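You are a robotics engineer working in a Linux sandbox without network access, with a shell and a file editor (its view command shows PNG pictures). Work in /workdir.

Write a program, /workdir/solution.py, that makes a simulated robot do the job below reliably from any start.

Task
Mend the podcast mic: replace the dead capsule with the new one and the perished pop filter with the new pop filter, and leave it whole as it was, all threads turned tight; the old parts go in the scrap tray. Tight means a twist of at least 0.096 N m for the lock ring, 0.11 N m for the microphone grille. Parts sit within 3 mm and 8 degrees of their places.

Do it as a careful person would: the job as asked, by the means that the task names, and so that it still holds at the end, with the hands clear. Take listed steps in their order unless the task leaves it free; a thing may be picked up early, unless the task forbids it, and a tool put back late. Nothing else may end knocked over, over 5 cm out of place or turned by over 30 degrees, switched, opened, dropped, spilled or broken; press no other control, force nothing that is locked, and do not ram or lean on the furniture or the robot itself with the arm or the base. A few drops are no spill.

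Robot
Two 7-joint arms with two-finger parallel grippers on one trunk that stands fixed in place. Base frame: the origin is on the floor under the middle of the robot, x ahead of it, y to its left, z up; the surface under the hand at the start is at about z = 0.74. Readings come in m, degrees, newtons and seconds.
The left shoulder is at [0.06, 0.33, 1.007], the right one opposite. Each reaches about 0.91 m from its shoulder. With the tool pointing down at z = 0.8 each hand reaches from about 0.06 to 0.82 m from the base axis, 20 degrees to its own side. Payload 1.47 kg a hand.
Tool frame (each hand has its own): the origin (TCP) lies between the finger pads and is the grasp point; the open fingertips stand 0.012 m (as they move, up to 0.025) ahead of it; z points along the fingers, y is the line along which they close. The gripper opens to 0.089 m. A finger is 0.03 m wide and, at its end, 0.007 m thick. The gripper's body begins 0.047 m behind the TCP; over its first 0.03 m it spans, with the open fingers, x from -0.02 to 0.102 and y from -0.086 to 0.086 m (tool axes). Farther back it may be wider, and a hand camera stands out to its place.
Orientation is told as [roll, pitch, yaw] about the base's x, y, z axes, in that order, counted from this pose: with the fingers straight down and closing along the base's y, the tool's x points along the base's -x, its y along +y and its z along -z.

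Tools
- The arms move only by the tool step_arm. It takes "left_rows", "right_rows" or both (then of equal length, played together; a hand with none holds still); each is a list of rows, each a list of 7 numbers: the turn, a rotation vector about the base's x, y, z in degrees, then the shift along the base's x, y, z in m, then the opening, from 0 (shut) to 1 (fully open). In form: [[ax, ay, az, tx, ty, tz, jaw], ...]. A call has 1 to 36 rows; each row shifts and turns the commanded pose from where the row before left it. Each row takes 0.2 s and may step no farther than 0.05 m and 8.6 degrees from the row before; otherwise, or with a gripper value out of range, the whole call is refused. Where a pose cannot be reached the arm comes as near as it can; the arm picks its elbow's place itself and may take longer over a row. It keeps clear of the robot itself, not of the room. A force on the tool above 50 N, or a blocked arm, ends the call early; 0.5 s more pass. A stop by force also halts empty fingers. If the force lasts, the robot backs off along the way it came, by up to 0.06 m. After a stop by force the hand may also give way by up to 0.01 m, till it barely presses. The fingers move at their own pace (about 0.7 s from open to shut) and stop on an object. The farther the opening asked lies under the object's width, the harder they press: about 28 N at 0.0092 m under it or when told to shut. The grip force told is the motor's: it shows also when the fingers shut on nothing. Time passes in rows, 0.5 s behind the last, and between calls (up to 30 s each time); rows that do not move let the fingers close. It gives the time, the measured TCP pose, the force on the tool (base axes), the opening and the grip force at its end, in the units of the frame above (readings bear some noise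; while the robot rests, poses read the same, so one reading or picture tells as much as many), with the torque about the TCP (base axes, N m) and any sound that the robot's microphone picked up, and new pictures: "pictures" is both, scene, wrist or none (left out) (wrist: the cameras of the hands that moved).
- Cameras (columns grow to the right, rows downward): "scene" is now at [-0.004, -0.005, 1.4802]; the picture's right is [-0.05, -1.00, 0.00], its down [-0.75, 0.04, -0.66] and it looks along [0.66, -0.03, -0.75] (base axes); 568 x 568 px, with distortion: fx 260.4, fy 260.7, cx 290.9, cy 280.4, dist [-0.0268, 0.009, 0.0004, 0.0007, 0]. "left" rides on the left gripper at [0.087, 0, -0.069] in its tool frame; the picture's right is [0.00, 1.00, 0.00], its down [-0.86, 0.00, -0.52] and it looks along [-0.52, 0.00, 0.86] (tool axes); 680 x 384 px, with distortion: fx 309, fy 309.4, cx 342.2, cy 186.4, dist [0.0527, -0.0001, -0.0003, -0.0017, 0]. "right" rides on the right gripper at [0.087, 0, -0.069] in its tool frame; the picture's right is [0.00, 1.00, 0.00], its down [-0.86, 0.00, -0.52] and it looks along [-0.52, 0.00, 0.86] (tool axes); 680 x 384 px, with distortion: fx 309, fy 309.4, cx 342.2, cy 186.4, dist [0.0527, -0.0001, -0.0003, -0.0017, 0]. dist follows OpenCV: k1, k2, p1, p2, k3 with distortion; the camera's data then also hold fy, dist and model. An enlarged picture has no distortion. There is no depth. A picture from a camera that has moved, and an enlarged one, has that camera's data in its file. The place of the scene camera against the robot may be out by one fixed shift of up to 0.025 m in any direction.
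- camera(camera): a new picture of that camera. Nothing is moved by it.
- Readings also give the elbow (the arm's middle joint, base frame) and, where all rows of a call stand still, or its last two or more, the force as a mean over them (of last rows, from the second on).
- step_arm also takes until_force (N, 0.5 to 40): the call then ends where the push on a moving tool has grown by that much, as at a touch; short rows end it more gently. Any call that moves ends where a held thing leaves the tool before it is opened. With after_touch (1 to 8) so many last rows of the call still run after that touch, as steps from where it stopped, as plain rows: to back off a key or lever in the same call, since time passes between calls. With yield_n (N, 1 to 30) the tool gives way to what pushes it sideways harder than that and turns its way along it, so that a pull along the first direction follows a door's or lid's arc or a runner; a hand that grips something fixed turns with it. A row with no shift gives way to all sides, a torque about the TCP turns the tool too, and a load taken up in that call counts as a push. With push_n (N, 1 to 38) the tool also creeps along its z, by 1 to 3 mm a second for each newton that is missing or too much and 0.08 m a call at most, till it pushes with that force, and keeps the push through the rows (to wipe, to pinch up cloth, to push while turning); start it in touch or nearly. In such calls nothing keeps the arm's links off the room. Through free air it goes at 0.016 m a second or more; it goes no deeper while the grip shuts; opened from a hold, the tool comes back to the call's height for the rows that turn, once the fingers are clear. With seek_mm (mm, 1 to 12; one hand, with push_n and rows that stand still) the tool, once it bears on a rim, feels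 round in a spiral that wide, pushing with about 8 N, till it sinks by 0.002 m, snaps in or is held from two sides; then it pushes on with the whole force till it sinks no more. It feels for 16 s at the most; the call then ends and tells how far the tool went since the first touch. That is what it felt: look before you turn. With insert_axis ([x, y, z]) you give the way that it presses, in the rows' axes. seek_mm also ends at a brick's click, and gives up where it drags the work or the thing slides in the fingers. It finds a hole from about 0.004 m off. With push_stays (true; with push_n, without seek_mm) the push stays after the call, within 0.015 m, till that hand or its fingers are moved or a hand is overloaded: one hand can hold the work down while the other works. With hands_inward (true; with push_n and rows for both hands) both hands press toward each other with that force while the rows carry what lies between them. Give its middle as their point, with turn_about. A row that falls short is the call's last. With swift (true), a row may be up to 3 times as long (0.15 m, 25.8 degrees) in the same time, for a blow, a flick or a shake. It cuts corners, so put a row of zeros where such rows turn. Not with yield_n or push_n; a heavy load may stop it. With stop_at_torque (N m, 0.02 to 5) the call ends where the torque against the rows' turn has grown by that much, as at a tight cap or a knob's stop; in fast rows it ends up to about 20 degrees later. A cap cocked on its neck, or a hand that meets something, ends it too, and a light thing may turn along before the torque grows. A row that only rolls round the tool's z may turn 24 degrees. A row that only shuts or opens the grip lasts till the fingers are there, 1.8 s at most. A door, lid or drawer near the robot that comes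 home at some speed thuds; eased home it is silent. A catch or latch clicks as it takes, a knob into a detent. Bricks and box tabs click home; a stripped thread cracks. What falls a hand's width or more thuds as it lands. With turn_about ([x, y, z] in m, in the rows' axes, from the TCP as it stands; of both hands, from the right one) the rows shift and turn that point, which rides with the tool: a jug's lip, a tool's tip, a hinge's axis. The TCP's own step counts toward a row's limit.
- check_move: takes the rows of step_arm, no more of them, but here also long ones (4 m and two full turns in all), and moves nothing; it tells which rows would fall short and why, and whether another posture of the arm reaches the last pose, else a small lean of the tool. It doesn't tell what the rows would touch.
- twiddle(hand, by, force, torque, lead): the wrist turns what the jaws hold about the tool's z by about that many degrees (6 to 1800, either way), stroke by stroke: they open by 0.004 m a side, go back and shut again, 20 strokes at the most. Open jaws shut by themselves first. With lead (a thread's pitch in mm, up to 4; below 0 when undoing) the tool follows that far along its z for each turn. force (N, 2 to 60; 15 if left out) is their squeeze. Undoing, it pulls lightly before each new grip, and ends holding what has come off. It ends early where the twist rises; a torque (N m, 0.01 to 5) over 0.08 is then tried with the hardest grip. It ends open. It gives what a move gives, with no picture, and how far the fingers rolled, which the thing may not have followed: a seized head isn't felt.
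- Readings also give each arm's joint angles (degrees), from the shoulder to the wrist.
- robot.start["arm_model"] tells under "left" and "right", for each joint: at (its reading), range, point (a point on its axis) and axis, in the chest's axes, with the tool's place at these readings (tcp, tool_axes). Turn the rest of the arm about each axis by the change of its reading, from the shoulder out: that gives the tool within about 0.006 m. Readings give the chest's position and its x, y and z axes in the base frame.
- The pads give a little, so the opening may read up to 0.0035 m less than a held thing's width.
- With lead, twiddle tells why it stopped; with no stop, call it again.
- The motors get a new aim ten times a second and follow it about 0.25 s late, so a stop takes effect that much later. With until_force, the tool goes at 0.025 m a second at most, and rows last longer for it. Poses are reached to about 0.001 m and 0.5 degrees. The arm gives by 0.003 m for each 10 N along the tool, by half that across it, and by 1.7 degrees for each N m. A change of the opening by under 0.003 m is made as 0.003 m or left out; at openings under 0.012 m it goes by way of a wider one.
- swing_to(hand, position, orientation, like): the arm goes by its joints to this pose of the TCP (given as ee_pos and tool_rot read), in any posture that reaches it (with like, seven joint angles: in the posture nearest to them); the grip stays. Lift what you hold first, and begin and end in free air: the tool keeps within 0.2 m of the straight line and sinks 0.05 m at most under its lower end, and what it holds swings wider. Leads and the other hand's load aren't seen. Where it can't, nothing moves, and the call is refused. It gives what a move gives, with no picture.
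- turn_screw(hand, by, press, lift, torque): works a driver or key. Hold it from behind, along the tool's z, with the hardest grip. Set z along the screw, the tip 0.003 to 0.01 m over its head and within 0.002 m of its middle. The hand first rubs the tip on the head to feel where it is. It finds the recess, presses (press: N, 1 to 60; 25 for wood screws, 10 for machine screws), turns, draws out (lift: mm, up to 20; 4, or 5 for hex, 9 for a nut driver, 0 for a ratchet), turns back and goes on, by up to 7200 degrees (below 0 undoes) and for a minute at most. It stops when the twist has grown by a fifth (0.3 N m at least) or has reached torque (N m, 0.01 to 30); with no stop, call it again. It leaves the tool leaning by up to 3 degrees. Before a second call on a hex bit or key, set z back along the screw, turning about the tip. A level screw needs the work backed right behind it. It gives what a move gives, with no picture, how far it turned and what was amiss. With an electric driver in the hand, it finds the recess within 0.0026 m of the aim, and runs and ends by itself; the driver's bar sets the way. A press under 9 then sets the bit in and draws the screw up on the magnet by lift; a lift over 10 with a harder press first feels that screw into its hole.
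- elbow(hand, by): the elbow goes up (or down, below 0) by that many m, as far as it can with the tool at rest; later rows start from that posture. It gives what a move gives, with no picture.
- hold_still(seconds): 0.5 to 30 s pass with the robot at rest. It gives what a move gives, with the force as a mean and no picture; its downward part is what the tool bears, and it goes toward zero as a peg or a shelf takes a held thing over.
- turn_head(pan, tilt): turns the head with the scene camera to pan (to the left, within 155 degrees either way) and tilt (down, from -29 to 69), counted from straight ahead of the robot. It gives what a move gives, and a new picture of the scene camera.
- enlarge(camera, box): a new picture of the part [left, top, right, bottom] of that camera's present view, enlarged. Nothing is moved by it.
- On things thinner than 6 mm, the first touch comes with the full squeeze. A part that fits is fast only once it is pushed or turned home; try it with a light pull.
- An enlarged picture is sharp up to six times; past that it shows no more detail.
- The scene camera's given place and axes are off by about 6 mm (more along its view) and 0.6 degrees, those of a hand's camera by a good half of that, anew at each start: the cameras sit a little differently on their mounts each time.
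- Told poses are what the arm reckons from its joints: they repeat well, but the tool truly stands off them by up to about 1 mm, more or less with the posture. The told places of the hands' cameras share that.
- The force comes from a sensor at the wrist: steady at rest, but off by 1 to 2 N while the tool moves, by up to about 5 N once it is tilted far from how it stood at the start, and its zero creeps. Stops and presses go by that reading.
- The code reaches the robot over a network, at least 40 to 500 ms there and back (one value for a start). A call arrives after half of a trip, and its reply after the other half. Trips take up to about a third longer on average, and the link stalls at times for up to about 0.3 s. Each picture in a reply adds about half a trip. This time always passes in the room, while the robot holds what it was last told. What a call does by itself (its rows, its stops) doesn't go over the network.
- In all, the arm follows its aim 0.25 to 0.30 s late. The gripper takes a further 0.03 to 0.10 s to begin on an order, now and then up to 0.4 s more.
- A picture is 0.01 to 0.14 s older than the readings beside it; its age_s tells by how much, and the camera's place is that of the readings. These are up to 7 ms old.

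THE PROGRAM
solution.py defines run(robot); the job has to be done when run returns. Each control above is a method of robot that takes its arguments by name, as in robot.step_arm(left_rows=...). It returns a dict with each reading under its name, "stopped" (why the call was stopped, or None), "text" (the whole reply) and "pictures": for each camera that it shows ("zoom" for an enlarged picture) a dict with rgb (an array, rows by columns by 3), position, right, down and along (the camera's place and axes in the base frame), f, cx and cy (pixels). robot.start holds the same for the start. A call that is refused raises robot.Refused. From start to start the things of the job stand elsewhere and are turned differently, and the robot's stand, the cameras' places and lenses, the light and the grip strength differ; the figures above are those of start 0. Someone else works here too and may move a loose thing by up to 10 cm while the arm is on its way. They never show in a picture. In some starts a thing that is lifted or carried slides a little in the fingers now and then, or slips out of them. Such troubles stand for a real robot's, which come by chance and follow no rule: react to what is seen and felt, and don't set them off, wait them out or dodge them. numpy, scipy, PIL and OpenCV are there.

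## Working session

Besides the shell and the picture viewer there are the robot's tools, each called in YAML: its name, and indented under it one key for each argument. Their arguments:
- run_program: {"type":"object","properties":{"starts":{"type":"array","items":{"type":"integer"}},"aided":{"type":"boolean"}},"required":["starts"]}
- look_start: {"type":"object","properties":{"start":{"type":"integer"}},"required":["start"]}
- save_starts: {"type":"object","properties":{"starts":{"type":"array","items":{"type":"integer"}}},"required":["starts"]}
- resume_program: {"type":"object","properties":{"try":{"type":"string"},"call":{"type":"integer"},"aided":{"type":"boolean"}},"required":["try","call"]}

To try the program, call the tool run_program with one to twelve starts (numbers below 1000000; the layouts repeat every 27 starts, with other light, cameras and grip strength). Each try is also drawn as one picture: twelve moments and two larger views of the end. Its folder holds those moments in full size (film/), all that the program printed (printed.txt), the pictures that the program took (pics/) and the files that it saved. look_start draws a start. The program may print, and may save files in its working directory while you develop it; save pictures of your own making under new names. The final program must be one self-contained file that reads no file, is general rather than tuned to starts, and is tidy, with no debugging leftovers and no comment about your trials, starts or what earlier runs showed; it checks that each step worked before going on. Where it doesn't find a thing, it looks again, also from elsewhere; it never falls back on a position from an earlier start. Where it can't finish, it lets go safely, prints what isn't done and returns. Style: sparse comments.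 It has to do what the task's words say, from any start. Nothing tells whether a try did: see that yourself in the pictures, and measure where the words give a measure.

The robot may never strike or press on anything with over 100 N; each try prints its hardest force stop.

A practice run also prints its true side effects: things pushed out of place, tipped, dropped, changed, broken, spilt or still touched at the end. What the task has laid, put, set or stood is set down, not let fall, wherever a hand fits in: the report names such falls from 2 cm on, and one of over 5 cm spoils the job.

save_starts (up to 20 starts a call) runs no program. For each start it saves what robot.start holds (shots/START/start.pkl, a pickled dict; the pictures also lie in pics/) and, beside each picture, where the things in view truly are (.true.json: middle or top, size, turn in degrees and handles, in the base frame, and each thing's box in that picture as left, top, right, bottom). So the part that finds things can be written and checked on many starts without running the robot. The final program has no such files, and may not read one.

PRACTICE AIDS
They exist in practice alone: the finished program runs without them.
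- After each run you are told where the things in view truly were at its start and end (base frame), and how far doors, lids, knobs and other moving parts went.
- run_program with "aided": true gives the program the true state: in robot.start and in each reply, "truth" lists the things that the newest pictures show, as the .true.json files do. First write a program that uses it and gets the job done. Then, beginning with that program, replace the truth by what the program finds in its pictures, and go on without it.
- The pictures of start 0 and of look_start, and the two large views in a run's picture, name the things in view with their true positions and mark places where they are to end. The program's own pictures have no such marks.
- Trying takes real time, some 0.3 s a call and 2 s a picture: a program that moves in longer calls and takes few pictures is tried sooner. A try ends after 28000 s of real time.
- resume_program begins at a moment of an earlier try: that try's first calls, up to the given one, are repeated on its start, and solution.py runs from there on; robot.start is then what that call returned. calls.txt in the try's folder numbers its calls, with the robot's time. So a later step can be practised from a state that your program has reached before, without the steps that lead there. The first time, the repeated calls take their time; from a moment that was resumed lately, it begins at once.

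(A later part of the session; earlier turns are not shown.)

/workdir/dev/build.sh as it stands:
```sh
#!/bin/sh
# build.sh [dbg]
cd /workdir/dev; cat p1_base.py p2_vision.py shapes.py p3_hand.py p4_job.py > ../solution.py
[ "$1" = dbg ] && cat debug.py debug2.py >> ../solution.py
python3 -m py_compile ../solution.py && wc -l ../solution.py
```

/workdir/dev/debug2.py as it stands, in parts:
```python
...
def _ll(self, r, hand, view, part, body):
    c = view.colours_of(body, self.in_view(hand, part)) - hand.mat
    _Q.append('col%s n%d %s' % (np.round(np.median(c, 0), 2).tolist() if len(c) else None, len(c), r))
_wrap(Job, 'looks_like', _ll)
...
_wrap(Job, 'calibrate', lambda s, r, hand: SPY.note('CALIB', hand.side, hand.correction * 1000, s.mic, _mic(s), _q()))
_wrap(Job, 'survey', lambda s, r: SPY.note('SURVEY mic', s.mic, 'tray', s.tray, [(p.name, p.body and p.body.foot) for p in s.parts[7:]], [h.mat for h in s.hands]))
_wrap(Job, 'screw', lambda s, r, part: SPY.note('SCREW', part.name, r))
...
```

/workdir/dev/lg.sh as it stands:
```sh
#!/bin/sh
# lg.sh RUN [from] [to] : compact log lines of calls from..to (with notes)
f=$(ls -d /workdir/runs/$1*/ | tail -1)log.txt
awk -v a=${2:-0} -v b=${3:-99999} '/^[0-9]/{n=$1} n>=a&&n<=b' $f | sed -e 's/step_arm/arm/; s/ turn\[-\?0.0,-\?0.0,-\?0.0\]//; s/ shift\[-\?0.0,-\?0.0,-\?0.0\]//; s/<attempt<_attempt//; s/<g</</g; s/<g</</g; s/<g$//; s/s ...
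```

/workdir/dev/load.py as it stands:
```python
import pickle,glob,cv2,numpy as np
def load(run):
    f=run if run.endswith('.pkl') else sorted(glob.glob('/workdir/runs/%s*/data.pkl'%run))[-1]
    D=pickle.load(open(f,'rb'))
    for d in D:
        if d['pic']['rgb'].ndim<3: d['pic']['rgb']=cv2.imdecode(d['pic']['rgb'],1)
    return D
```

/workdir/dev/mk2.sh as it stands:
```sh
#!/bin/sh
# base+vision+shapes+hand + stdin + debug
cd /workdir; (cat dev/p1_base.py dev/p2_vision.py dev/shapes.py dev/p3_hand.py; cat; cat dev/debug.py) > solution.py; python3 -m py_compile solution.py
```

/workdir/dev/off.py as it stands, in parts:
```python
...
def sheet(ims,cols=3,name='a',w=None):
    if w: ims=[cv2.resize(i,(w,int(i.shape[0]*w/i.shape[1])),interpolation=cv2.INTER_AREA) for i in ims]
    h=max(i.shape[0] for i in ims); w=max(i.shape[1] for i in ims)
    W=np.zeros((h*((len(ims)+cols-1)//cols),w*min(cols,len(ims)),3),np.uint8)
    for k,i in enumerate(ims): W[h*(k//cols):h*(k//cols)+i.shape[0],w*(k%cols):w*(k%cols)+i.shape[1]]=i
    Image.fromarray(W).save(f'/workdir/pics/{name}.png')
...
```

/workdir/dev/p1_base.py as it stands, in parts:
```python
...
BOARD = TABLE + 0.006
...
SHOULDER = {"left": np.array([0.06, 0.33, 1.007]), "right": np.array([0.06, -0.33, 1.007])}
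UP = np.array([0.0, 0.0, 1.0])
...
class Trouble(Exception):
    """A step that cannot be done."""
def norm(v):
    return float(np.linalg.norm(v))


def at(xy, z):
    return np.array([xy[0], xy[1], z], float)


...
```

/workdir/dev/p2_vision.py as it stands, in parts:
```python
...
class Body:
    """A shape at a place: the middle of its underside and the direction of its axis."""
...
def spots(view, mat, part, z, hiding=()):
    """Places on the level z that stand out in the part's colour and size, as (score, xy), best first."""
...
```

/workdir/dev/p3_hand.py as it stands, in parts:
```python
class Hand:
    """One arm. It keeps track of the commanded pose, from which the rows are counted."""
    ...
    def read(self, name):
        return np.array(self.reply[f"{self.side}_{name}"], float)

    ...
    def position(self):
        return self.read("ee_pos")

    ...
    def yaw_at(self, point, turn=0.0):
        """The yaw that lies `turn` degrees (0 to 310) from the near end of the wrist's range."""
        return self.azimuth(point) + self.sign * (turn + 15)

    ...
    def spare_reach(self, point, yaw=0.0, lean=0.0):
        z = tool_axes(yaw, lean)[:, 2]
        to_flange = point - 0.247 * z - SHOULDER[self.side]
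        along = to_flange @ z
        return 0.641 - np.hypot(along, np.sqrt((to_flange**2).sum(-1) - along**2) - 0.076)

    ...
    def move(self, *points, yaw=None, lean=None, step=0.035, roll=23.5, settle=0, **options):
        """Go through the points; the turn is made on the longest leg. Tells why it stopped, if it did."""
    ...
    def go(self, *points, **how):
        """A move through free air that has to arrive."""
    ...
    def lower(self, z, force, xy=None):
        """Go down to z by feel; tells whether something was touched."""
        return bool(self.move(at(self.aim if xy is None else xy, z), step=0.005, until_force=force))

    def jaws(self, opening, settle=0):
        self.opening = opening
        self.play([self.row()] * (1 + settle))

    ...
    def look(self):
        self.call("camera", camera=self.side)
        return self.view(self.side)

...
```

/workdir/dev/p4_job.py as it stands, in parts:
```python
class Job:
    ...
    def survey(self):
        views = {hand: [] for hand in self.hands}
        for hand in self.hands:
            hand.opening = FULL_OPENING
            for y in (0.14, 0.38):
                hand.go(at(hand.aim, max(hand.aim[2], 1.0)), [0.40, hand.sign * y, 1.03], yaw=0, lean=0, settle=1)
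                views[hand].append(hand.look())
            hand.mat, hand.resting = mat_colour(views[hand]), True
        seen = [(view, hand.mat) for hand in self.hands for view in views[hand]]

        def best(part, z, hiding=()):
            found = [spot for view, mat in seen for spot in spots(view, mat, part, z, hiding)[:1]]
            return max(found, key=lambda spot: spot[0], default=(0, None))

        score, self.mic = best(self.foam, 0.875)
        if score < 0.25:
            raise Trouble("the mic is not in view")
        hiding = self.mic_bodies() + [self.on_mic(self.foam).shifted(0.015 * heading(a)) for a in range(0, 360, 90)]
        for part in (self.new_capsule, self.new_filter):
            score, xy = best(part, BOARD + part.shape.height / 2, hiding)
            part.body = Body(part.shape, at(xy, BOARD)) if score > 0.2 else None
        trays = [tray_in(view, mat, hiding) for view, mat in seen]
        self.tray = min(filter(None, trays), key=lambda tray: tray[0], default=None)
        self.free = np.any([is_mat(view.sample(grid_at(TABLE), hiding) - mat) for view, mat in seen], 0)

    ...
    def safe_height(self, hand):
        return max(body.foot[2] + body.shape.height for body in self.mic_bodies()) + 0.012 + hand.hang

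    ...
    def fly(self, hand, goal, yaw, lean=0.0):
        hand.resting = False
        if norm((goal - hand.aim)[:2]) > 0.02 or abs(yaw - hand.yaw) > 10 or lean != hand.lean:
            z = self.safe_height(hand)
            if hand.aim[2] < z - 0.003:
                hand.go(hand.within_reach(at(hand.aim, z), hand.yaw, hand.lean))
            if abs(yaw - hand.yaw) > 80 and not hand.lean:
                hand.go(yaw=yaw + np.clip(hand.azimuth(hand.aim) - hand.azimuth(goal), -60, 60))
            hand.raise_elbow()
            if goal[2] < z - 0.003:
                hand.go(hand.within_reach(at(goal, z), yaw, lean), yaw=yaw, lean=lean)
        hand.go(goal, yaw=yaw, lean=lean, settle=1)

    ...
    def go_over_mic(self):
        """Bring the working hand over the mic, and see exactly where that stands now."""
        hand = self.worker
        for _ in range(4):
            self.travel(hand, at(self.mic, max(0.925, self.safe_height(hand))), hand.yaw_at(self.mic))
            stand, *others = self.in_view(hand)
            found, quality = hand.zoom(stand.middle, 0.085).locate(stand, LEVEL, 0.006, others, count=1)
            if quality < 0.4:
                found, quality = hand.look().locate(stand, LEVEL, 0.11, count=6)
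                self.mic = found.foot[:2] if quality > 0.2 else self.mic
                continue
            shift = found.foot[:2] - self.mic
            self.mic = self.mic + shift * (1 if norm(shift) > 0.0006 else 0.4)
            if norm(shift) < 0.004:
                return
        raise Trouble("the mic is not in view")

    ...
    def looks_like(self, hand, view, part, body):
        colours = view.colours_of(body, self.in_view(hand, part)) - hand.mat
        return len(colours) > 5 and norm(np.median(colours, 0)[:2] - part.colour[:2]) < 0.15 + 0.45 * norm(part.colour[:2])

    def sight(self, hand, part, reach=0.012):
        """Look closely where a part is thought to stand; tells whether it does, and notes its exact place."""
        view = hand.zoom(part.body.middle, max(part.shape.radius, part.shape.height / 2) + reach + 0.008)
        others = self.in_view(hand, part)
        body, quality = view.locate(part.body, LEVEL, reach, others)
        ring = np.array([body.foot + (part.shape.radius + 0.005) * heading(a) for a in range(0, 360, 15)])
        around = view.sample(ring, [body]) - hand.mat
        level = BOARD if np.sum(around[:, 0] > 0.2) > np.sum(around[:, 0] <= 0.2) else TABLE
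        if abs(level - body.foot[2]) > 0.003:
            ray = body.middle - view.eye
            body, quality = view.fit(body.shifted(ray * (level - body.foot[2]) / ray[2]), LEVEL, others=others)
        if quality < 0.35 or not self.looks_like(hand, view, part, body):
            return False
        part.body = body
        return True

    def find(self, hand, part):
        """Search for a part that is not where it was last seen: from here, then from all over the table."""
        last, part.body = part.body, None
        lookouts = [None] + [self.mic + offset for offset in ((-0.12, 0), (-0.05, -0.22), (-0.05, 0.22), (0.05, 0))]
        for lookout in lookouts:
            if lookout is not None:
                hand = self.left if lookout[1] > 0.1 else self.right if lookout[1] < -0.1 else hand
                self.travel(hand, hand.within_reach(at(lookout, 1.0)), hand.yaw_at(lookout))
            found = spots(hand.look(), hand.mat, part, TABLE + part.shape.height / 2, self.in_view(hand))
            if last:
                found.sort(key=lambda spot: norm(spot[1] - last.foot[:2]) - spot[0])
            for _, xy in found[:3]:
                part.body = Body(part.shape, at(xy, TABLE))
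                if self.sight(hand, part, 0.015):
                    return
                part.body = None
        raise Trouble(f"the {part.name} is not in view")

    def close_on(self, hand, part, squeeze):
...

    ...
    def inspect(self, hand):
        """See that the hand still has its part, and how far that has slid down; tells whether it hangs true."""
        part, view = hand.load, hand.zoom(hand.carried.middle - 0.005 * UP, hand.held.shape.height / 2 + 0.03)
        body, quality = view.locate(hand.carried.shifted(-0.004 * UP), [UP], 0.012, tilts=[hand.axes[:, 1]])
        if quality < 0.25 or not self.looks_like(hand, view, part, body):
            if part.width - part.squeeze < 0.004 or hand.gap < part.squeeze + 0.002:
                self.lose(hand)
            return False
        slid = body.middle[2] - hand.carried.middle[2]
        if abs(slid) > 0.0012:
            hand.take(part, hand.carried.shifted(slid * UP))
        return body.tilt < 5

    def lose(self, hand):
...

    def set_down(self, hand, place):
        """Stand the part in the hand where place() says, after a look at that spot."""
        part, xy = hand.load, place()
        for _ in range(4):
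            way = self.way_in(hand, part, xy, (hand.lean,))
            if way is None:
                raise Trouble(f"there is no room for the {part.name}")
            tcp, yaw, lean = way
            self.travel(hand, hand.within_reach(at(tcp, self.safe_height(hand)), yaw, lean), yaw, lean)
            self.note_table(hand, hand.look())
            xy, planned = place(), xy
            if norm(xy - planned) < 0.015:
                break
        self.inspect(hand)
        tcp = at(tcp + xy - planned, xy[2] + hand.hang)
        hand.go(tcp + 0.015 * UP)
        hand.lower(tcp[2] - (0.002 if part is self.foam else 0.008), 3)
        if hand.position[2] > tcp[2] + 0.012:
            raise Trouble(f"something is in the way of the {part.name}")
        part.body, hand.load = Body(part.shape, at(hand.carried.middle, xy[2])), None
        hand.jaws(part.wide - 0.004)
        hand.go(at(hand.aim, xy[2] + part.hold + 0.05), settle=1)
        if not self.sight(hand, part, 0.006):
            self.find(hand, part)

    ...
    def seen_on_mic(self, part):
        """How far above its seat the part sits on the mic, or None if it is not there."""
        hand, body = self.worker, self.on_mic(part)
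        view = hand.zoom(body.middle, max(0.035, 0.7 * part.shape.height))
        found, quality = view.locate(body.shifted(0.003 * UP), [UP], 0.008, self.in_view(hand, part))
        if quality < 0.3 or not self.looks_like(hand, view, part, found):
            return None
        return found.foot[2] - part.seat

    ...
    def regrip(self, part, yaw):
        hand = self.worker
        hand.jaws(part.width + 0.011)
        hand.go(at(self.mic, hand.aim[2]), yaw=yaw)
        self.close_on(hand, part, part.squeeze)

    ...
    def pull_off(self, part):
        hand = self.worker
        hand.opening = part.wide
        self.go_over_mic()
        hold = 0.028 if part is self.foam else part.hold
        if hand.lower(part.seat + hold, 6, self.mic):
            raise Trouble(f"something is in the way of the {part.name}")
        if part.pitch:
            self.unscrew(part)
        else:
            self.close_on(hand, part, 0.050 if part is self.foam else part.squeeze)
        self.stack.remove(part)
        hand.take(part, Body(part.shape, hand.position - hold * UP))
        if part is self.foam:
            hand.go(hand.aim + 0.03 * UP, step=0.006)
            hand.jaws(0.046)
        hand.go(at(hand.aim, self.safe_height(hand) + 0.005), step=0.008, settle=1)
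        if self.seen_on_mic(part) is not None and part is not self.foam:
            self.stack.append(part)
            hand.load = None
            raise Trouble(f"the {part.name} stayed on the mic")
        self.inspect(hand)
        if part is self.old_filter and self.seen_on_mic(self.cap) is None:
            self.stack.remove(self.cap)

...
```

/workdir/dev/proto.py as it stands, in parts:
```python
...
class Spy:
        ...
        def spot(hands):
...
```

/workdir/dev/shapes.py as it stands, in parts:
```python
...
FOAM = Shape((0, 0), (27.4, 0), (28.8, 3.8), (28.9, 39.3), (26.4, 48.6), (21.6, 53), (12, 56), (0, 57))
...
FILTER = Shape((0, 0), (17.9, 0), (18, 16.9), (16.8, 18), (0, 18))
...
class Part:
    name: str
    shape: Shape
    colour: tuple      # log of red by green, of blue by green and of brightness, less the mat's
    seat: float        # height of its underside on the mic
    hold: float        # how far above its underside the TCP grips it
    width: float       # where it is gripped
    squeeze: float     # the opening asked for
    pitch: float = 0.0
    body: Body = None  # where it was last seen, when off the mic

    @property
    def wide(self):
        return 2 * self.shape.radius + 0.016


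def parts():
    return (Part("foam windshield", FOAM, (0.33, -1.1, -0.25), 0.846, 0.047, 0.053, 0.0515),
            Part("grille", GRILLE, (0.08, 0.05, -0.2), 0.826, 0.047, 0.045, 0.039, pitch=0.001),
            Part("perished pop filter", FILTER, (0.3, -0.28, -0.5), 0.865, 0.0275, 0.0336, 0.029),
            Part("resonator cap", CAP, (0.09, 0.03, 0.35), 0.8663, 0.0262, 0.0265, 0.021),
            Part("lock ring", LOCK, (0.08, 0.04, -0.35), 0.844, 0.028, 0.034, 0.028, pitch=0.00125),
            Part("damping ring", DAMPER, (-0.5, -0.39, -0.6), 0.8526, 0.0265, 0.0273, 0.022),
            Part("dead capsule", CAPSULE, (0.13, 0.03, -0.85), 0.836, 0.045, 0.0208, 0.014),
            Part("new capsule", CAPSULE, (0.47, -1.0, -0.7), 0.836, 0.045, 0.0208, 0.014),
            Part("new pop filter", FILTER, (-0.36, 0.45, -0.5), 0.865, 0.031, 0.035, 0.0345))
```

View /workdir/pics/a.png

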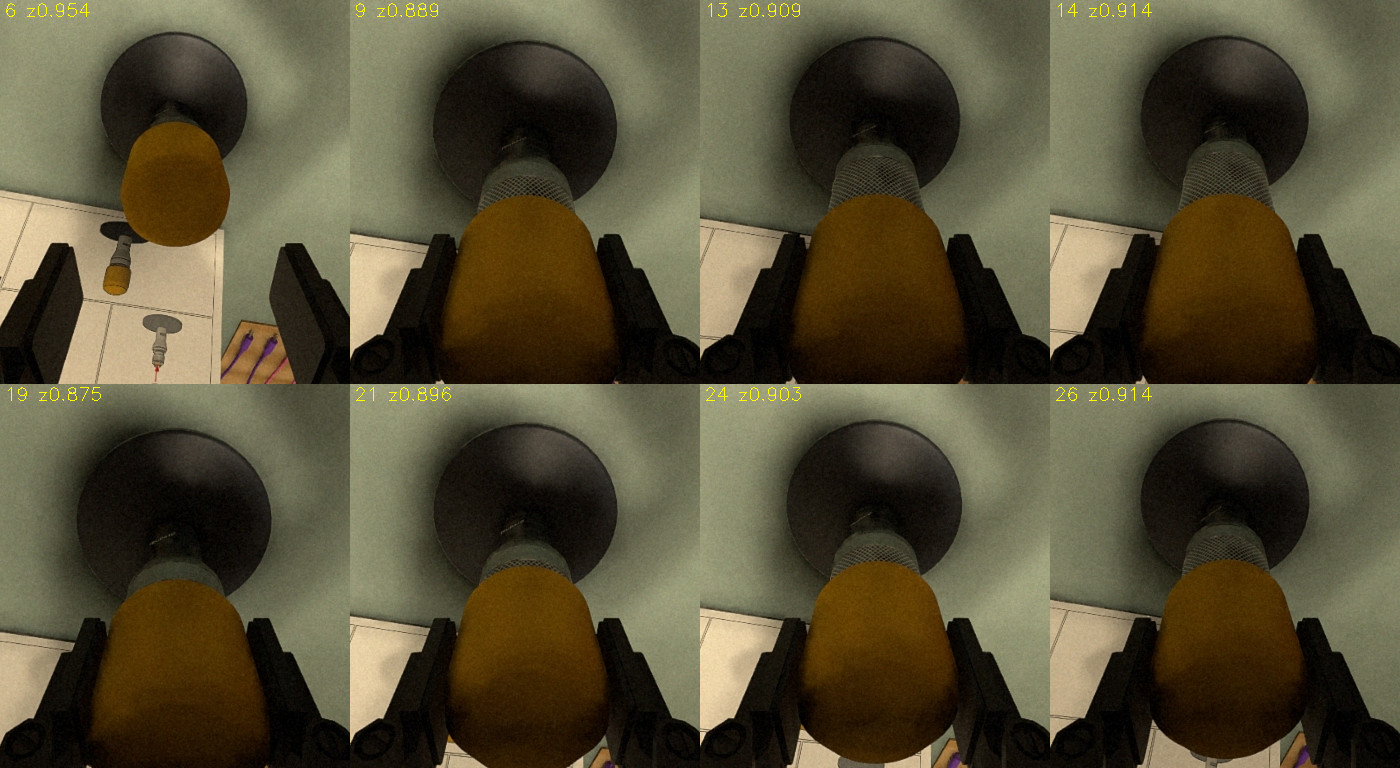

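```bash
cd /workdir/dev; cat > ed.py <<'E'
def sub(f, *pairs):
    p='/workdir/dev/'+f; s=open(p).read()
    for a,b in zip(pairs[::2],pairs[1::2]):
        assert s.count(a)==1,(s.count(a),a)
        s=s.replace(a,b)
    open(p,'w').write(s)
E
python3 - <<'E'
from ed import sub
sub('p4_job.py',
'''
        def best(part, z, hiding=()):
            found = [spot for view, mat in seen for spot in spots(view, mat, part, z, hiding)[:1]]
            return max(found, key=lambda spot: spot[0], default=(0, None))

        score, self.mic = best(self.foam, 0.875)
''','''        found = [spot for view, mat in seen for spot in spots(view, mat, self.foam, 0.875)]
        score, self.mic = max(found, key=lambda spot: spot[0], default=(0, None))
''',
'''        for part in (self.new_capsule, self.new_filter):
            score, xy = best(part, BOARD + part.shape.height / 2, hiding)
            part.body = Body(part.shape, at(xy, BOARD)) if score > 0.2 else None
''','',
'if abs(yaw - hand.yaw) > 80 and not hand.lean:','if abs(yaw - hand.yaw) > 80 and not hand.lean and norm(goal - hand.aim) > 0.003:',
'if quality < 0.4:\n                found','if quality < 0.6:\n                found',
'if quality < 0.35 or not self.looks','if quality < 0.6 or not self.looks',
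'''        if quality < 0.25 or not self.looks_like(hand, view, part, body):
            if part.width - part.squeeze < 0.004 or hand.gap < part.squeeze + 0.002:
                self.lose(hand)
            return False
''','''        seen = quality > 0.25 and self.looks_like(hand, view, part, body)
        if hand.read("gripper_force") < 0.4 and not seen or hand.gap < min(part.width - 0.004, hand.opening + 0.002) and not part.soft:
            self.lose(hand)
        if not seen:
            return False
''',
'''self.close_on(hand, part, 0.050 if part is self.foam else part.squeeze)''','''self.close_on(hand, part, part.squeeze)''',
'''        if part is self.foam:
            hand.go(hand.aim + 0.03 * UP, step=0.006)
            hand.jaws(0.046)
        hand.go(at(hand.aim, self.safe_height(hand) + 0.005), step=0.008, settle=1)
        if self.seen_on_mic(part) is not None and part is not self.foam:
            self.stack.append(part)
            hand.load = None
            raise Trouble(f"the {part.name} stayed on the mic")
''','''        hand.go(at(hand.aim, self.safe_height(hand) + 0.005), step=0.007, settle=1)
        if part is self.foam:
            hand.jaws(0.048)
''',
'(0.002 if part is self.foam else 0.008)','(0.005 if part is self.foam else 0.008)',
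'if quality < 0.3 or not self.looks_like(hand, view, part, found)','if quality < 0.5 or not self.looks_like(hand, view, part, found)',
'''        lookouts = [None] + [self.mic + offset for offset in ((-0.12, 0), (-0.05, -0.22), (-0.05, 0.22), (0.05, 0))]
        for lookout in lookouts:''','''        lookouts = [self.mic + offset for offset in ((-0.08, -0.25), (-0.12, 0), (-0.08, 0.25), (0.03, -0.12))]
        for lookout in [None] * bool(last) + lookouts:''',
)
sub('shapes.py','0.053, 0.0515)','0.054, 0.0525)',
'''    @property
    def wide(self):''','''    @property
    def soft(self):
        return self.shape in (FOAM, FILTER)

    @property
    def wide(self):''')
sub('debug2.py',"np.round(np.median(c, 0), 2).tolist()","np.round(np.median(c, 0).astype(float), 2).tolist()",
"'tray', s.tray, [(p.name, p.body and p.body.foot) for p in s.parts[7:]], [h.mat for h in s.hands]","'tray', *(s.tray or [None]), *[h.mat.astype(float) for h in s.hands]")
E
./build.sh dbg
```

```text
1238 ../solution.py
```

run_program:
  starts: [1]
  aided: true

```text
start 1: the program ran to its end; ended at 227 s after 134 calls; force stops 0; side effects: none; picture: runs/032_start1/film.png
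truly, at the start (base frame, m): podcast mic middle [0.619, 0.098, 0.795], turned -51.0 degrees; new capsule middle [0.586, -0.088, 0.765], turned -32.0 degrees; new pop filter middle [0.535, -0.211, 0.755], turned 72.0 degrees; foam windshield middle [0.619, 0.098, 0.875], turned -51.0 degrees; microphone grille middle [0.619, 0.098, 0.86], turned -51.0 degrees; scrap top [0.531, 0.336, 0.744], turned -70.0 degrees; spares board middle [0.559, -0.231, 0.745], turned -89.0 degrees; scrap tray middle [0.531, 0.336, 0.752], turned -70.0 degrees
truly, at the end (base frame, m): podcast mic middle [0.619, 0.098, 0.795], turned -52.0 degrees; new capsule middle [0.586, -0.088, 0.765], turned -32.0 degrees; damping ring middle [0.618, 0.098, 0.857], turned -52.0 degrees; new pop filter middle [0.535, -0.211, 0.755], turned 72.0 degrees; foam windshield middle [0.502, 0.15, 0.768], turned -49.0 degrees; lock ring middle [0.619, 0.098, 0.855], turned -52.0 degrees; microphone grille middle [0.519, 0.0, 0.773], turned 132.0 degrees; dead capsule middle [0.618, 0.098, 0.855], turned -52.0 degrees; perished pop filter middle [0.456, 0.067, 0.749], turned -133.0 degrees; scrap top [0.531, 0.336, 0.744], turned -70.0 degrees; scrap tray middle [0.531, 0.336, 0.752], turned -70.0 degrees; spares board middle [0.559, -0.231, 0.745], turned -89.0 degrees
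Trouble: the left hand did not get to [0.619 0.098 0.938]
Trouble: the fingers did not get hold of the resonator cap
Trouble: the fingers did not get hold of the resonator cap
Trouble: the fingers did not get hold of the resonator cap
Trouble: the fingers did not get hold of the resonator cap
Trouble: the fingers did not get hold of the resonator cap
Trouble: the fingers did not get hold of the resonator cap
Not done: take off the resonator cap; take off the lock ring; take off the damping ring; take off the dead capsule; scrap the dead capsule; scrap the perished pop filter; fit the new capsule; fit the damping ring; fit the lock ring; fit the resonator cap; fit the new pop filter; fit the grille; fit the foam windshield
t 226 calls 135 cpu 7
```

```bash
cd /workdir; grep '^#' runs/032_start1/log.txt | cut -c1-200 | sed -n 5,34p; grep -n 'did not get to' runs/032_start1/log.txt | head -2
```

```text
# ==== STEP take_off foam windshield t 42.9 call 27
# MIC [0.619, 0.0981] true [0.619, 0.098, 0.795] yaw -51.0 q0.91 d[-0.1, -0.2, 0.0] t0.0
# INSPECT foam windshield True held [-0.1, -0.1, 31.3] err[1.0, 0.5, 20.1] tilt2 q0.63 d[0.2, -0.0, 0.7] t0.7 | col[0.33, -0.56, -0.88] n82 True
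# INSPECT foam windshield False held [-0.1, -0.1, 34.7] err[-3.3, 0.8, 19.5] tilt27 q0.68 d[7.4, 0.3, 1.7] t15.3 | col[0.31, -0.55, -0.43] n131 True
# SIGHT foam windshield False [0.4895, 0.1498, 0.74] err[-12.5, -0.2, 0.5] tilt0 q0.43 d[6.7, 2.1, 0.0] t0.0
# SIGHT foam windshield True [0.5026, 0.1504, 0.74] err[0.6, 0.4, 0.5] tilt0 q0.92 d[-7.4, -5.6, 0.0] t0.0 | col[0.34, -1.08, -0.54] n209 True
# ==== STEP take_off grille t 75.5 call 47
# MIC [0.6192, 0.0981] true [0.619, 0.098, 0.795] yaw -52.0 q0.90 d[0.4, -0.0, 0.0] t0.0
# INSPECT grille True held [-0.1, 0.0, 45.8] err[0.1, 0.5, 1.5] tilt0 q0.74 d[0.0, -0.1, 5.2] t0.2 | col[0.14, -0.0, -1.17] n132 True
# INSPECT grille True held [-0.1, 0.0, 45.8] err[-0.3, 0.1, 1.1] tilt0 q0.84 d[-0.5, 0.1, 3.0] t0.6 | col[0.12, -0.03, -0.96] n146 True
# SIGHT grille True [0.5199, 0.0002, 0.74] err[0.9, 0.2, 0.5] tilt0 q0.66 d[0.3, 0.2, 0.0] t0.0 | col[0.1, 0.0, -0.56] n220 True
# ==== STEP take_off perished pop filter t 137.2 call 78
# MIC [0.6193, 0.0982] true [0.619, 0.098, 0.795] yaw -52.0 q0.90 d[0.2, 0.3, 0.0] t0.0
# INSPECT perished pop filter True held [-0.1, 0.0, 30.1] err[1.6, 0.5, -1.7] tilt1 q0.85 d[0.6, -0.1, 1.5] t4.1 | col[0.32, -0.17, -1.41] n64 True
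# ONMIC resonator cap 0.0105 truth? unseen q0.75 d[0.0, 0.0, 7.5] t0.0 | col[0.14, 0.01, -1.35] n19 True
# INSPECT perished pop filter True held [-0.1, 0.0, 30.1] err[0.8, -0.9, -1.5] tilt1 q0.81 d[0.0, -0.2, 4.4] t1.0 | col[0.31, 0.02, -1.65] n64 True
# SIGHT perished pop filter True [0.4562, 0.0668, 0.74] err[0.2, -0.2, 0.0] tilt0 q0.98 d[0.1, 1.3, 0.0] t0.0 | col[0.37, -0.21, -1.41] n72 True
# ==== STEP take_off resonator cap t 166.5 call 96
# MIC [0.6195, 0.0983] true [0.619, 0.098, 0.795] yaw -52.0 q0.88 d[0.5, 0.3, 0.0] t0.0
# MIC [0.6195, 0.0984] true [0.619, 0.098, 0.795] yaw -52.0 q0.91 d[0.1, 0.2, 0.0] t0.0
# MIC [0.6194, 0.0983] true [0.619, 0.098, 0.795] yaw -52.0 q0.87 d[-0.1, -0.1, 0.0] t0.0
# MIC [0.6194, 0.0984] true [0.619, 0.098, 0.795] yaw -52.0 q0.91 d[-0.0, 0.2, 0.0] t0.0
# MIC [0.6195, 0.0985] true [0.619, 0.098, 0.795] yaw -52.0 q0.89 d[0.3, 0.4, 0.0] t0.0
# MIC [0.6196, 0.0984] true [0.619, 0.098, 0.795] yaw -52.0 q0.82 d[0.3, -0.3, 0.0] t0.0
```

```bash
cd /workdir; W=330 dev/lg.sh 032 80 93 | grep -v '^#'
```

```text
80 141.9 enlarge L box=[163,25,524,229] pic29 @zoom<go_over_mic<pull_off<take_off<attempt
81 144.9 arm L n8 turn[-0.0,-0.1,0.0] shift[-0.1,0.1,-32.5] jaw0.0520 until_force=6 -> p[0.62,0.0982,0.8931] r[0.0,0.2,-7.9] F[-0.4,0.0,0.1] M[0.0,-0.07,0.01] gap0.0519 g0.1 j[41,32,-24,88,14,63,-174] @move<lower<pull_off<take_off
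82 146.7 arm L n1 jaw0.0290 -> p[0.62,0.098,0.8935] r[0.0,0.1,-7.7] F[-0.9,0.2,2.5] M[-0.01,-0.04,0.0] gap0.0332 g11.9 j[41,32,-24,88,14,63,-174] @jaws<close_on<pull_off<take_off
83 148.7 arm L n6 shift[0.0,0.0,28.9] jaw0.0290 -> p[0.6196,0.0975,0.9224] r[0.0,0.1,-7.7] F[0.0,0.0,-0.1] M[0.01,-0.01,0.01] gap0.0332 g11.7 j[41,31,-24,85,13,67,-173] @move<go<pull_off<take_off
84 148.7 enlarge L box=[175,165,516,357] pic30 @zoom<inspect<pull_off<take_off<attempt
85 148.7 enlarge L box=[217,146,475,292] pic31 @zoom<seen_on_mic<pull_off<take_off<attempt
86 153.8 arm L n14 turn[-0.0,-0.0,290.0] jaw0.0290 -> p[0.6195,0.0971,0.9221] r[0.2,0.0,-78.1] F[0.0,0.0,0.1] M[0.01,0.0,0.01] gap0.0332 g11.7 j[69,52,-72,83,49,80,98] @move<go<fly<travel<set_down<park
87 155.8 elbow L by=0.3 -> p[0.6197,0.0976,0.9221] r[0.0,0.1,-77.6] F[0.0,-0.1,0.1] M[0.03,-0.01,0.02] gap0.0332 g11.1 j[29,29,-9,86,4,66,122] EXTRA {'left hand out of reach,approached as far as the arm can': 'row 1'} @raise_elbow<fly<travel<set_down<park
88 158.1 arm L n7 turn[-0.1,-0.0,-11.1] shift[-163.7,-31.6,-3.1] jaw0.0290 -> p[0.4558,0.0661,0.9186] r[0.0,0.2,-89.0] F[-0.3,-0.5,-0.3] M[0.08,-0.04,0.0] gap0.0332 g11.5 j[38,4,-4,120,0,56,125] @move<go<fly<travel<set_down<park
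89 158.1 camera L pic32 @look<set_down<park<take_off<attempt
90 158.1 enlarge L box=[178,162,513,351] pic33 @zoom<inspect<set_down<park
91 161.1 arm L n5 turn[-0.2,-0.0,0.0] shift[0.2,-0.1,-133.6] jaw0.0290 -> p[0.4559,0.0661,0.7853] r[0.0,-0.4,-88.9] F[-0.1,-0.1,0.2] M[0.02,-0.02,0.01] gap0.0332 g11.4 j[37,18,-3,127,2,34,123] @move<go<set_down<park<take_off
92 163.2 arm L n6 turn[0.2,0.0,0.0] shift[0.0,0.0,-23.1] jaw0.0290 until_force=3 -> p[0.4561,0.0657,0.7681] r[0.0,-0.3,-88.9] F[-0.2,-0.1,-0.1] M[0.01,-0.04,0.01] gap0.0332 g11.8 j[37,20,-3,127,3,32,123] STOP row 6 (left hand): the force on the tool changed by as much as was asked; the commanded pose now lies on the row's line,a
93 164.9 arm L n1 jaw0.0480 -> p[0.456,0.0658,0.7681] r[0.0,-0.3,-88.9] F[-0.4,-0.1,-0.1] M[0.01,-0.06,0.02] gap0.0484 g0.1 j[37,20,-3,127,3,32,123] @jaws<set_down<park<take_off<attempt
```

```bash
cd /workdir; W=190 dev/lg.sh 032 31 44 | grep -v '^#'; grep -n 'STOP' runs/032_start1/log.txt | cut -c1-60,200-520 | head -5; cd dev; python3 - <<'E'
from off import *
D=load('032')
ims=[cv2.putText(np.clip(d['pic']['rgb']*1.6,0,255).astype(np.uint8),'%d %s'%(i,d['tag'][:40]),(4,16),0,0.6,(255,255,0),1) for i,d in enumerate(D) if i in (16,17,18,19,24,26,27,30,31)]
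sheet(ims,3,w=480)
E
```

```text
31 54.8 arm L n1 jaw0.0525 -> p[0.6193,0.0983,0.8741] r[0.2,0.2,-7.5] F[-0.2,0.1,0.0] M[0.01,-0.03,-0.01] gap0.0545 g6.7 j[40,33,-22,89,13,60,-173] @jaws<close_on<pull_off<take_off
32 58.0 arm L n11 shift[0.0,0.0,64.0] jaw0.0525 -> p[0.619,0.0975,0.9389] r[0.1,-0.1,-7.5] F[-0.1,-0.3,0.0] M[0.03,-0.03,0.01] gap0.0532 g1.7 j[40,30,-23,84,12,69,-172] STOP row 11 (left han
33 58.0 enlarge L box=[52,51,640,384] pic16 @zoom<inspect<recover
34 59.8 arm L n2 turn[-0.1,0.1,-0.0] shift[0.0,0.0,-2.4] jaw0.0525 -> p[0.619,0.0976,0.9371] r[0.1,0.0,-7.5] F[-0.1,-0.1,0.9] M[0.07,-0.05,0.01] gap0.0532 g1.6 j[40,30,-23,84,12,69,-172] @mo
35 62.1 arm L n7 turn[-0.1,0.0,9.7] shift[-130.0,52.4,-0.5] jaw0.0525 -> p[0.4887,0.1498,0.9357] r[-0.1,0.0,2.0] F[0.1,-0.3,-0.1] M[0.05,0.01,0.01] gap0.0532 g0.9 j[47,1,-24,121,1,58,-156] @
36 62.1 camera L pic17 @look<set_down<park<recover<attempt
37 62.1 enlarge L box=[59,60,633,384] pic18 @zoom<inspect<set_down<park
38 65.4 arm L n6 shift[0.1,0.1,-146.3] jaw0.0525 -> p[0.4889,0.1499,0.7895] r[-0.1,0.2,2.1] F[0.7,-0.2,0.5] M[0.01,0.02,0.0] gap0.0532 g1.6 j[46,18,-23,129,12,36,-164] @move<go<set_down<park
39 67.0 arm L n5 turn[0.0,-0.1,0.0] shift[0.0,0.0,-19.9] jaw0.0525 until_force=3 -> p[0.4895,0.1498,0.7841] r[-0.1,0.1,2.0] F[-0.2,0.1,-0.2] M[0.0,-0.03,0.01] gap0.0532 g1.7 j[46,18,-23,129,
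40 68.3 arm L n1 jaw0.0698 -> p[0.4896,0.1498,0.7843] r[-0.1,0.1,2.0] F[-0.1,-0.1,-0.2] M[0.02,-0.03,0.01] gap0.0692 g0.1 j[46,18,-23,129,12,35,-164] @jaws<set_down<park<recover<attempt
41 69.9 arm L n4 turn[0.1,-0.1,-0.0] shift[0.0,0.0,52.9] jaw0.0698 -> p[0.4889,0.1502,0.8382] r[0.0,-0.3,2.5] F[-0.3,-0.1,0.1] M[0.02,-0.04,0.01] gap0.0692 g0.1 j[47,11,-24,128,6,42,-159] @m
42 69.9 enlarge L box=[201,118,486,279] pic19 @zoom<sight<set_down<park
43 69.9 camera L pic20 @look<find<set_down<park<recover
44 69.9 enlarge L box=[191,138,515,320] pic21 @zoom<sight<find<set_down<park
39:32 58.0 step_arm L n11 turn[0.0,0.0,0.0] shift[0.0,0.0,64 stopped in row 11 (left hand): the held thing left the tool; the commanded pose is now the measured one EXTRA {'stopped in row 11 (left hand)': 'the held thing left the tool; the commanded pose is now the measured one'} @move<go<pull_off<take_off<attempt<_attempt
48:39 67.0 step_arm L n5 turn[0.0,-0.1,0.0] shift[0.0,0.0,-12,35,-164] STOP stopped in row 4 (left hand): the force on the tool changed by as much as was asked; the commanded pose now lies on the row's line,as far along as the tool got EXTRA {'stopped in row 4 (left hand)': "the force on the tool changed by as much as was asked; the commanded pose now lies on the row's line,as f
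89:74 134.3 step_arm L n6 turn[0.0,0.0,0.0] shift[0.0,0.0,-2,15,44,-164] STOP stopped in row 6 (left hand): the force on the tool changed by as much as was asked; the commanded pose now lies on the row's line,as far along as the tool got EXTRA {'stopped in row 6 (left hand)': "the force on the tool changed by as much as was asked; the commanded pose now lies on the row's line,as
113:92 163.2 step_arm L n6 turn[0.2,0.0,0.0] shift[0.0,0.0,-127,3,32,123] STOP stopped in row 6 (left hand): the force on the tool changed by as much as was asked; the commanded pose now lies on the row's line,as far along as the tool got EXTRA {'stopped in row 6 (left hand)': "the force on the tool changed by as much as was asked; the commanded pose now lies on the row's line,a
```

View /workdir/pics/a.png

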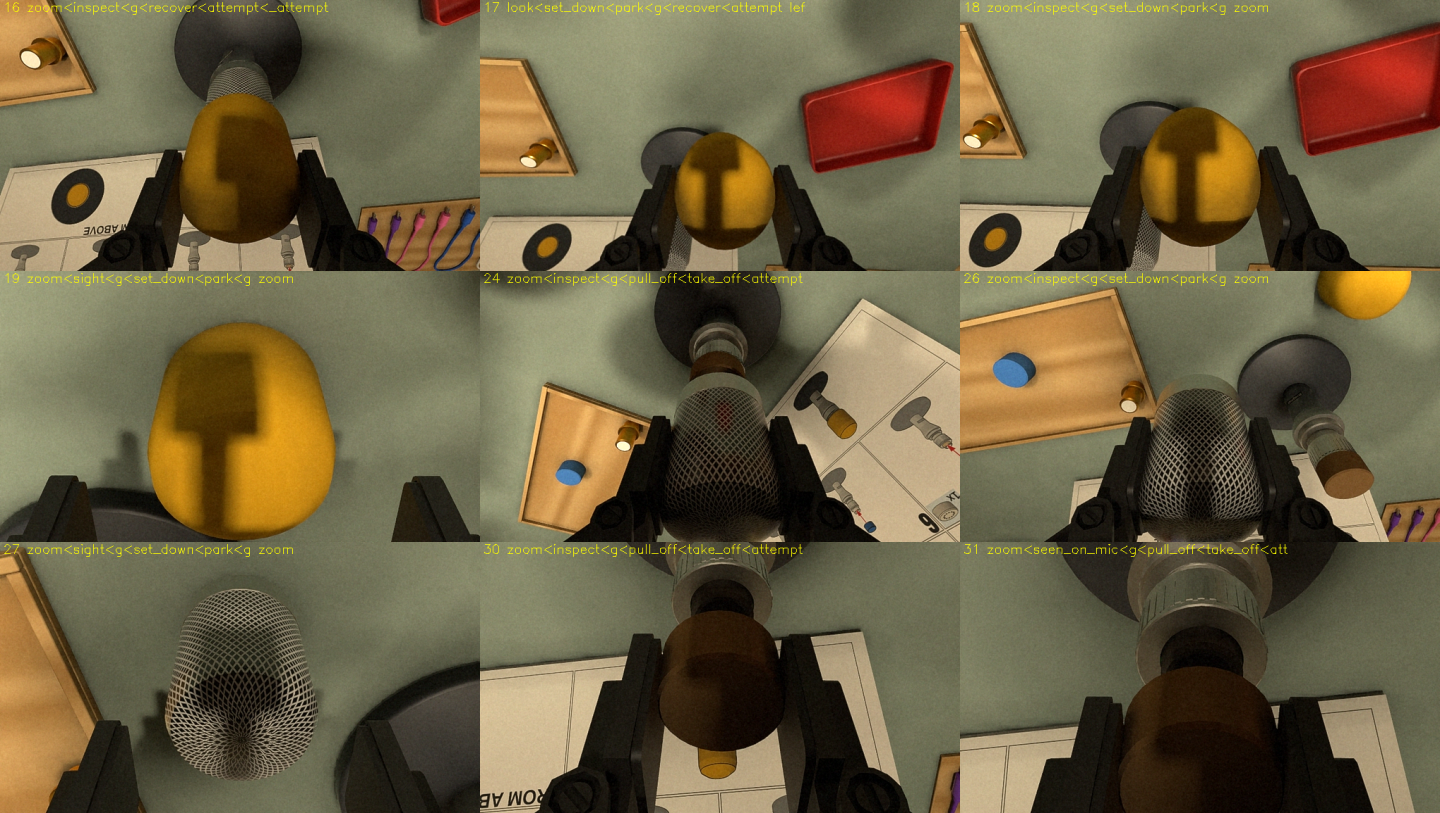

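```bash
cd /workdir/dev; ./mk2.sh <<'E'


def run(robot):
    T=robot.truth; m=np.array(T['podcast mic']['centre'][:2])
    h=max((Hand(robot,s) for s in SHOULDER),key=lambda h:h.spare_reach(at(m,0.95)))
    o=Hand(robot,'left' if h.side=='right' else 'right'); o.go([0.36,o.sign*0.4,1.03])
    h.opening=0.075; h.go(at(m,0.955),yaw=h.yaw_at(m,20),settle=1)
    def state(tag):
        h.look(); f=T['foam windshield']; k=T['podcast mic']
        print(tag,'z%.0f'%((h.position[2]-.874)*1000),np.round(h.read('ft_force'),1),h.gap,h.read('gripper_force'),'slid %.0f t%d mic %s y%d'%((h.position[2]-.874-f['centre'][2]+.8745)*1000,f['tilt'],k['centre'],k['yaw']),(h.reply['stopped'] or '')[28:60])
    z=0.874
    for name,plan in (('A',[(39,.0525,.007),(64,.047,.007)]),('B',[(33,.0525,.007),(64,.0495,.007)]),('C',[(36,.0525,.007),(42,.0525,.001),(50,.0525,.001),(64,.0525,.007)])):
        h.look(); m=np.array(T['podcast mic']['centre'][:2]); h.go(at(m,z),settle=1)
        for dz,sq,step in plan:
            if sq!=h.opening: h.jaws(sq); state(name+' grip')
            h.move(at(m,z+dz/1000),step=step); state(name+' pull')
        h.jaws(0.0525); h.lower(z+0.01,8,m); state(name+' down'); h.jaws(0.075); h.go(at(m,0.93)); state(name+' free')
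E
```

```text
(no output)
```

run_program:
  starts: [1,5]
  aided: true

```text
start 1: the program ran to its end; ended at 29 s after 24 calls; force stops 0; side effects: mc shield is still touched; picture: runs/033_start1/film.png
truly, at the start (base frame, m): podcast mic middle [0.619, 0.098, 0.795], turned -51.0 degrees; new capsule middle [0.586, -0.088, 0.765], turned -32.0 degrees; new pop filter middle [0.535, -0.211, 0.755], turned 72.0 degrees; foam windshield middle [0.619, 0.098, 0.875], turned -51.0 degrees; microphone grille middle [0.619, 0.098, 0.86], turned -51.0 degrees; scrap top [0.531, 0.336, 0.744], turned -70.0 degrees; spares board middle [0.559, -0.231, 0.745], turned -89.0 degrees; scrap tray middle [0.531, 0.336, 0.752], turned -70.0 degrees
truly, at the end (base frame, m): podcast mic middle [0.618, 0.099, 0.795], turned -48.0 degrees; new capsule middle [0.586, -0.088, 0.765], turned -32.0 degrees; new pop filter middle [0.535, -0.211, 0.755], turned 72.0 degrees; foam windshield middle [0.619, 0.095, 0.898], turned -50.0 degrees; microphone grille middle [0.618, 0.099, 0.86], turned -48.0 degrees; scrap top [0.531, 0.336, 0.744], turned -70.0 degrees; microphone leaflet middle [0.836, -0.025, 0.873], turned -90.0 degrees; scrap tray middle [0.531, 0.336, 0.752], turned -70.0 degrees; spares board middle [0.559, -0.231, 0.745], turned -89.0 degrees; purple synth plug middle [0.928, 0.278, 0.749], turned -90.0 degrees; purple synth plug middle [0.928, 0.315, 0.749], turned -90.0 degrees
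A grip z1 [-0.3  0.5  2.5] 0.0545 5.3 slid 0 t0 mic [0.619, 0.098, 0.795] y-51 
A pull z37 [-2.   0.7 -7. ] 0.0545 5.2 slid 11 t2 mic [0.619, 0.098, 0.795] y-51 
A grip z40 [-0.2  0.3 -0.1] 0.0545 18.7 slid 12 t1 mic [0.619, 0.098, 0.795] y-51 
A pull z73 [-0.4  0.2  3.1] 0.0508 11.5 slid 22 t1 mic [0.618, 0.099, 0.795] y-48 
A down z55 [-0.4 -0.6 -0.1] 0.0536 2.3 slid 16 t3 mic [0.618, 0.099, 0.795] y-48 
A free z56 [-0.1 -0.1 -0.2] 0.0743 0.0 slid 26 t13 mic [0.618, 0.099, 0.795] y-48 
Traceback (most recent call last):
  File "solution.py", line 701, in run
    _run(SPY)
    ~~~~^^^^^
  File "solution.py", line 641, in run
    h.look(); m=np.array(T['podcast mic']['centre'][:2]); h.go(at(m,z),settle=1)
                                                          ~~~~^^^^^^^^^^^^^^^^^^
  File "solution.py", line 589, in go
    raise Trouble(f"the {self.side} hand did not get to {np.round(goal, 3)}")
<run_path>.Trouble: the left hand did not get to [0.618 0.099 0.874]

t 29 calls 25 cpu 0

start 5: the program ran to its end; ended at 70 s after 55 calls; force stops 0; side effects: none; picture: runs/033_start5/film.png
truly, at the start (base frame, m): podcast mic middle [0.494, 0.044, 0.795], turned -131.0 degrees; new capsule middle [0.498, -0.336, 0.765], turned -141.0 degrees; new pop filter middle [0.562, -0.25, 0.755], turned 170.0 degrees; foam windshield middle [0.494, 0.044, 0.875], turned -131.0 degrees; microphone grille middle [0.494, 0.044, 0.86], turned -131.0 degrees; scrap top [0.521, 0.276, 0.744], turned -52.0 degrees; spares board middle [0.545, -0.311, 0.745], turned -101.0 degrees; scrap tray middle [0.521, 0.276, 0.752], turned -52.0 degrees; microphone leaflet middle [0.836, -0.091, 0.873], turned -86.0 degrees
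truly, at the end (base frame, m): podcast mic middle [0.491, 0.046, 0.795], turned -132.0 degrees; new capsule middle [0.498, -0.336, 0.765], turned -141.0 degrees; new pop filter middle [0.562, -0.25, 0.755], turned 170.0 degrees; foam windshield middle [0.675, -0.012, 0.769], turned 92.0 degrees; microphone grille middle [0.491, 0.046, 0.86], turned -132.0 degrees; scrap top [0.521, 0.276, 0.744], turned -52.0 degrees; scrap tray middle [0.521, 0.276, 0.752], turned -52.0 degrees; spares board middle [0.545, -0.311, 0.745], turned -101.0 degrees; microphone leaflet middle [0.836, -0.091, 0.873], turned -86.0 degrees
A grip z1 [ 0.3 -1.3  1. ] 0.0535 4.7 slid 0 t0 mic [0.494, 0.044, 0.795] y-131 
A pull z37 [-1.3  0.3 -5.2] 0.054 4.5 slid 8 t1 mic [0.494, 0.044, 0.795] y-130 
A grip z40 [-4.2  2.6  0.1] 0.0535 24.4 slid 9 t1 mic [0.494, 0.044, 0.795] y-130 
A pull z64 [0.2 0.1 0.2] 0.0493 0.3 slid 22 t9 mic [0.491, 0.046, 0.795] y-132 
A down z60 [ 0.   0.1 -0.1] 0.0527 0.7 slid 20 t18 mic [0.491, 0.046, 0.795] y-132 
A free z56 [ 0.1  0.2 -0.2] 0.0745 0.0 slid 162 t90 mic [0.491, 0.046, 0.795] y-132 
B grip z1 [-0.3 -0.1  0.1] 0.0525 0.1 slid 106 t90 mic [0.491, 0.046, 0.795] y-132 
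B pull z33 [-0.2 -0.1 -0.1] 0.0525 0.1 slid 139 t90 mic [0.491, 0.046, 0.795] y-132 
B grip z33 [-0.2  0.   0. ] 0.0495 0.0 slid 139 t90 mic [0.491, 0.046, 0.795] y-132 
B pull z64 [-0.2 -0.3 -0.2] 0.0495 0.0 slid 169 t90 mic [0.491, 0.046, 0.795] y-132 
B down z10 [ 0.1 -0.3  0.1] 0.0525 0.0 slid 116 t90 mic [0.491, 0.046, 0.795] y-132 
B free z56 [-0.4  0.   0. ] 0.0745 0.0 slid 161 t90 mic [0.491, 0.046, 0.795] y-132 
C grip z0 [-0.1 -0.3 -0.2] 0.0525 0.0 slid 106 t90 mic [0.491, 0.046, 0.795] y-132 
C pull z36 [ 0.  -0.3  0. ] 0.0525 0.1 slid 142 t90 mic [0.491, 0.046, 0.795] y-132 
C pull z42 [ 0.   0.1 -0.3] 0.0525 0.1 slid 148 t90 mic [0.491, 0.046, 0.795] y-132 
C pull z50 [-0.4 -0.2 -0.3] 0.0525 0.0 slid 155 t90 mic [0.491, 0.046, 0.795] y-132 
C pull z64 [0.2 0.  0.1] 0.0525 0.1 slid 170 t90 mic [0.491, 0.046, 0.795] y-132 
C down z10 [-0.3 -0.6  0.2] 0.0525 0.0 slid 115 t90 mic [0.491, 0.046, 0.795] y-132 
C free z56 [ 0.   0.  -0.3] 0.0745 0.1 slid 161 t90 mic [0.491, 0.046, 0.795] y-132 
t 69 calls 56 cpu 1
```

```bash
cd /workdir/dev; ./mk2.sh <<'E'


def run(robot):
    T=robot.truth; m=np.array(T['podcast mic']['centre'][:2])
    h=max((Hand(robot,s) for s in SHOULDER),key=lambda h:h.spare_reach(at(m,0.95)))
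    o=Hand(robot,'left' if h.side=='right' else 'right'); o.go([0.36,o.sign*0.4,1.03])
    h.opening=0.075; h.go(at(m,0.955),yaw=h.yaw_at(m,20),settle=1)
    def state(tag):
        h.look(); f=T['foam windshield']; k=T['podcast mic']
        print(tag,'z%.0f'%((h.position[2]-z)*1000),np.round(h.read('ft_force'),1),h.gap,h.read('gripper_force'),'slid %.0f t%d mic %s y%d'%((h.position[2]-z-f['centre'][2]+.8745)*1000,f['tilt'],k['centre'][:2],k['yaw']),(h.reply['stopped'] or '')[28:60])
    z=0.874
    h.go(at(m,z),settle=1); h.jaws(0.051); g=h.gap; state('feel')
    for name,z,sq,top in (('A',.874,g+0.0012,60),('B',.874,g+0.0004,60),('C',.874,g+0.002,30),('L',.917,0.04,20),('M',.921,0.035,20)):
        h.jaws(0.064); h.go(at(m,z),settle=1); h.jaws(sq); state(name+' grip %.4f'%sq)
        for dz in range(30 if top>20 else 20,top+1,30):
            h.move(at(m,z+dz/1000),step=0.007); state(name+' pull')
        h.lower(z,8,m); state(name+' down')
E
```

```text
(no output)
```

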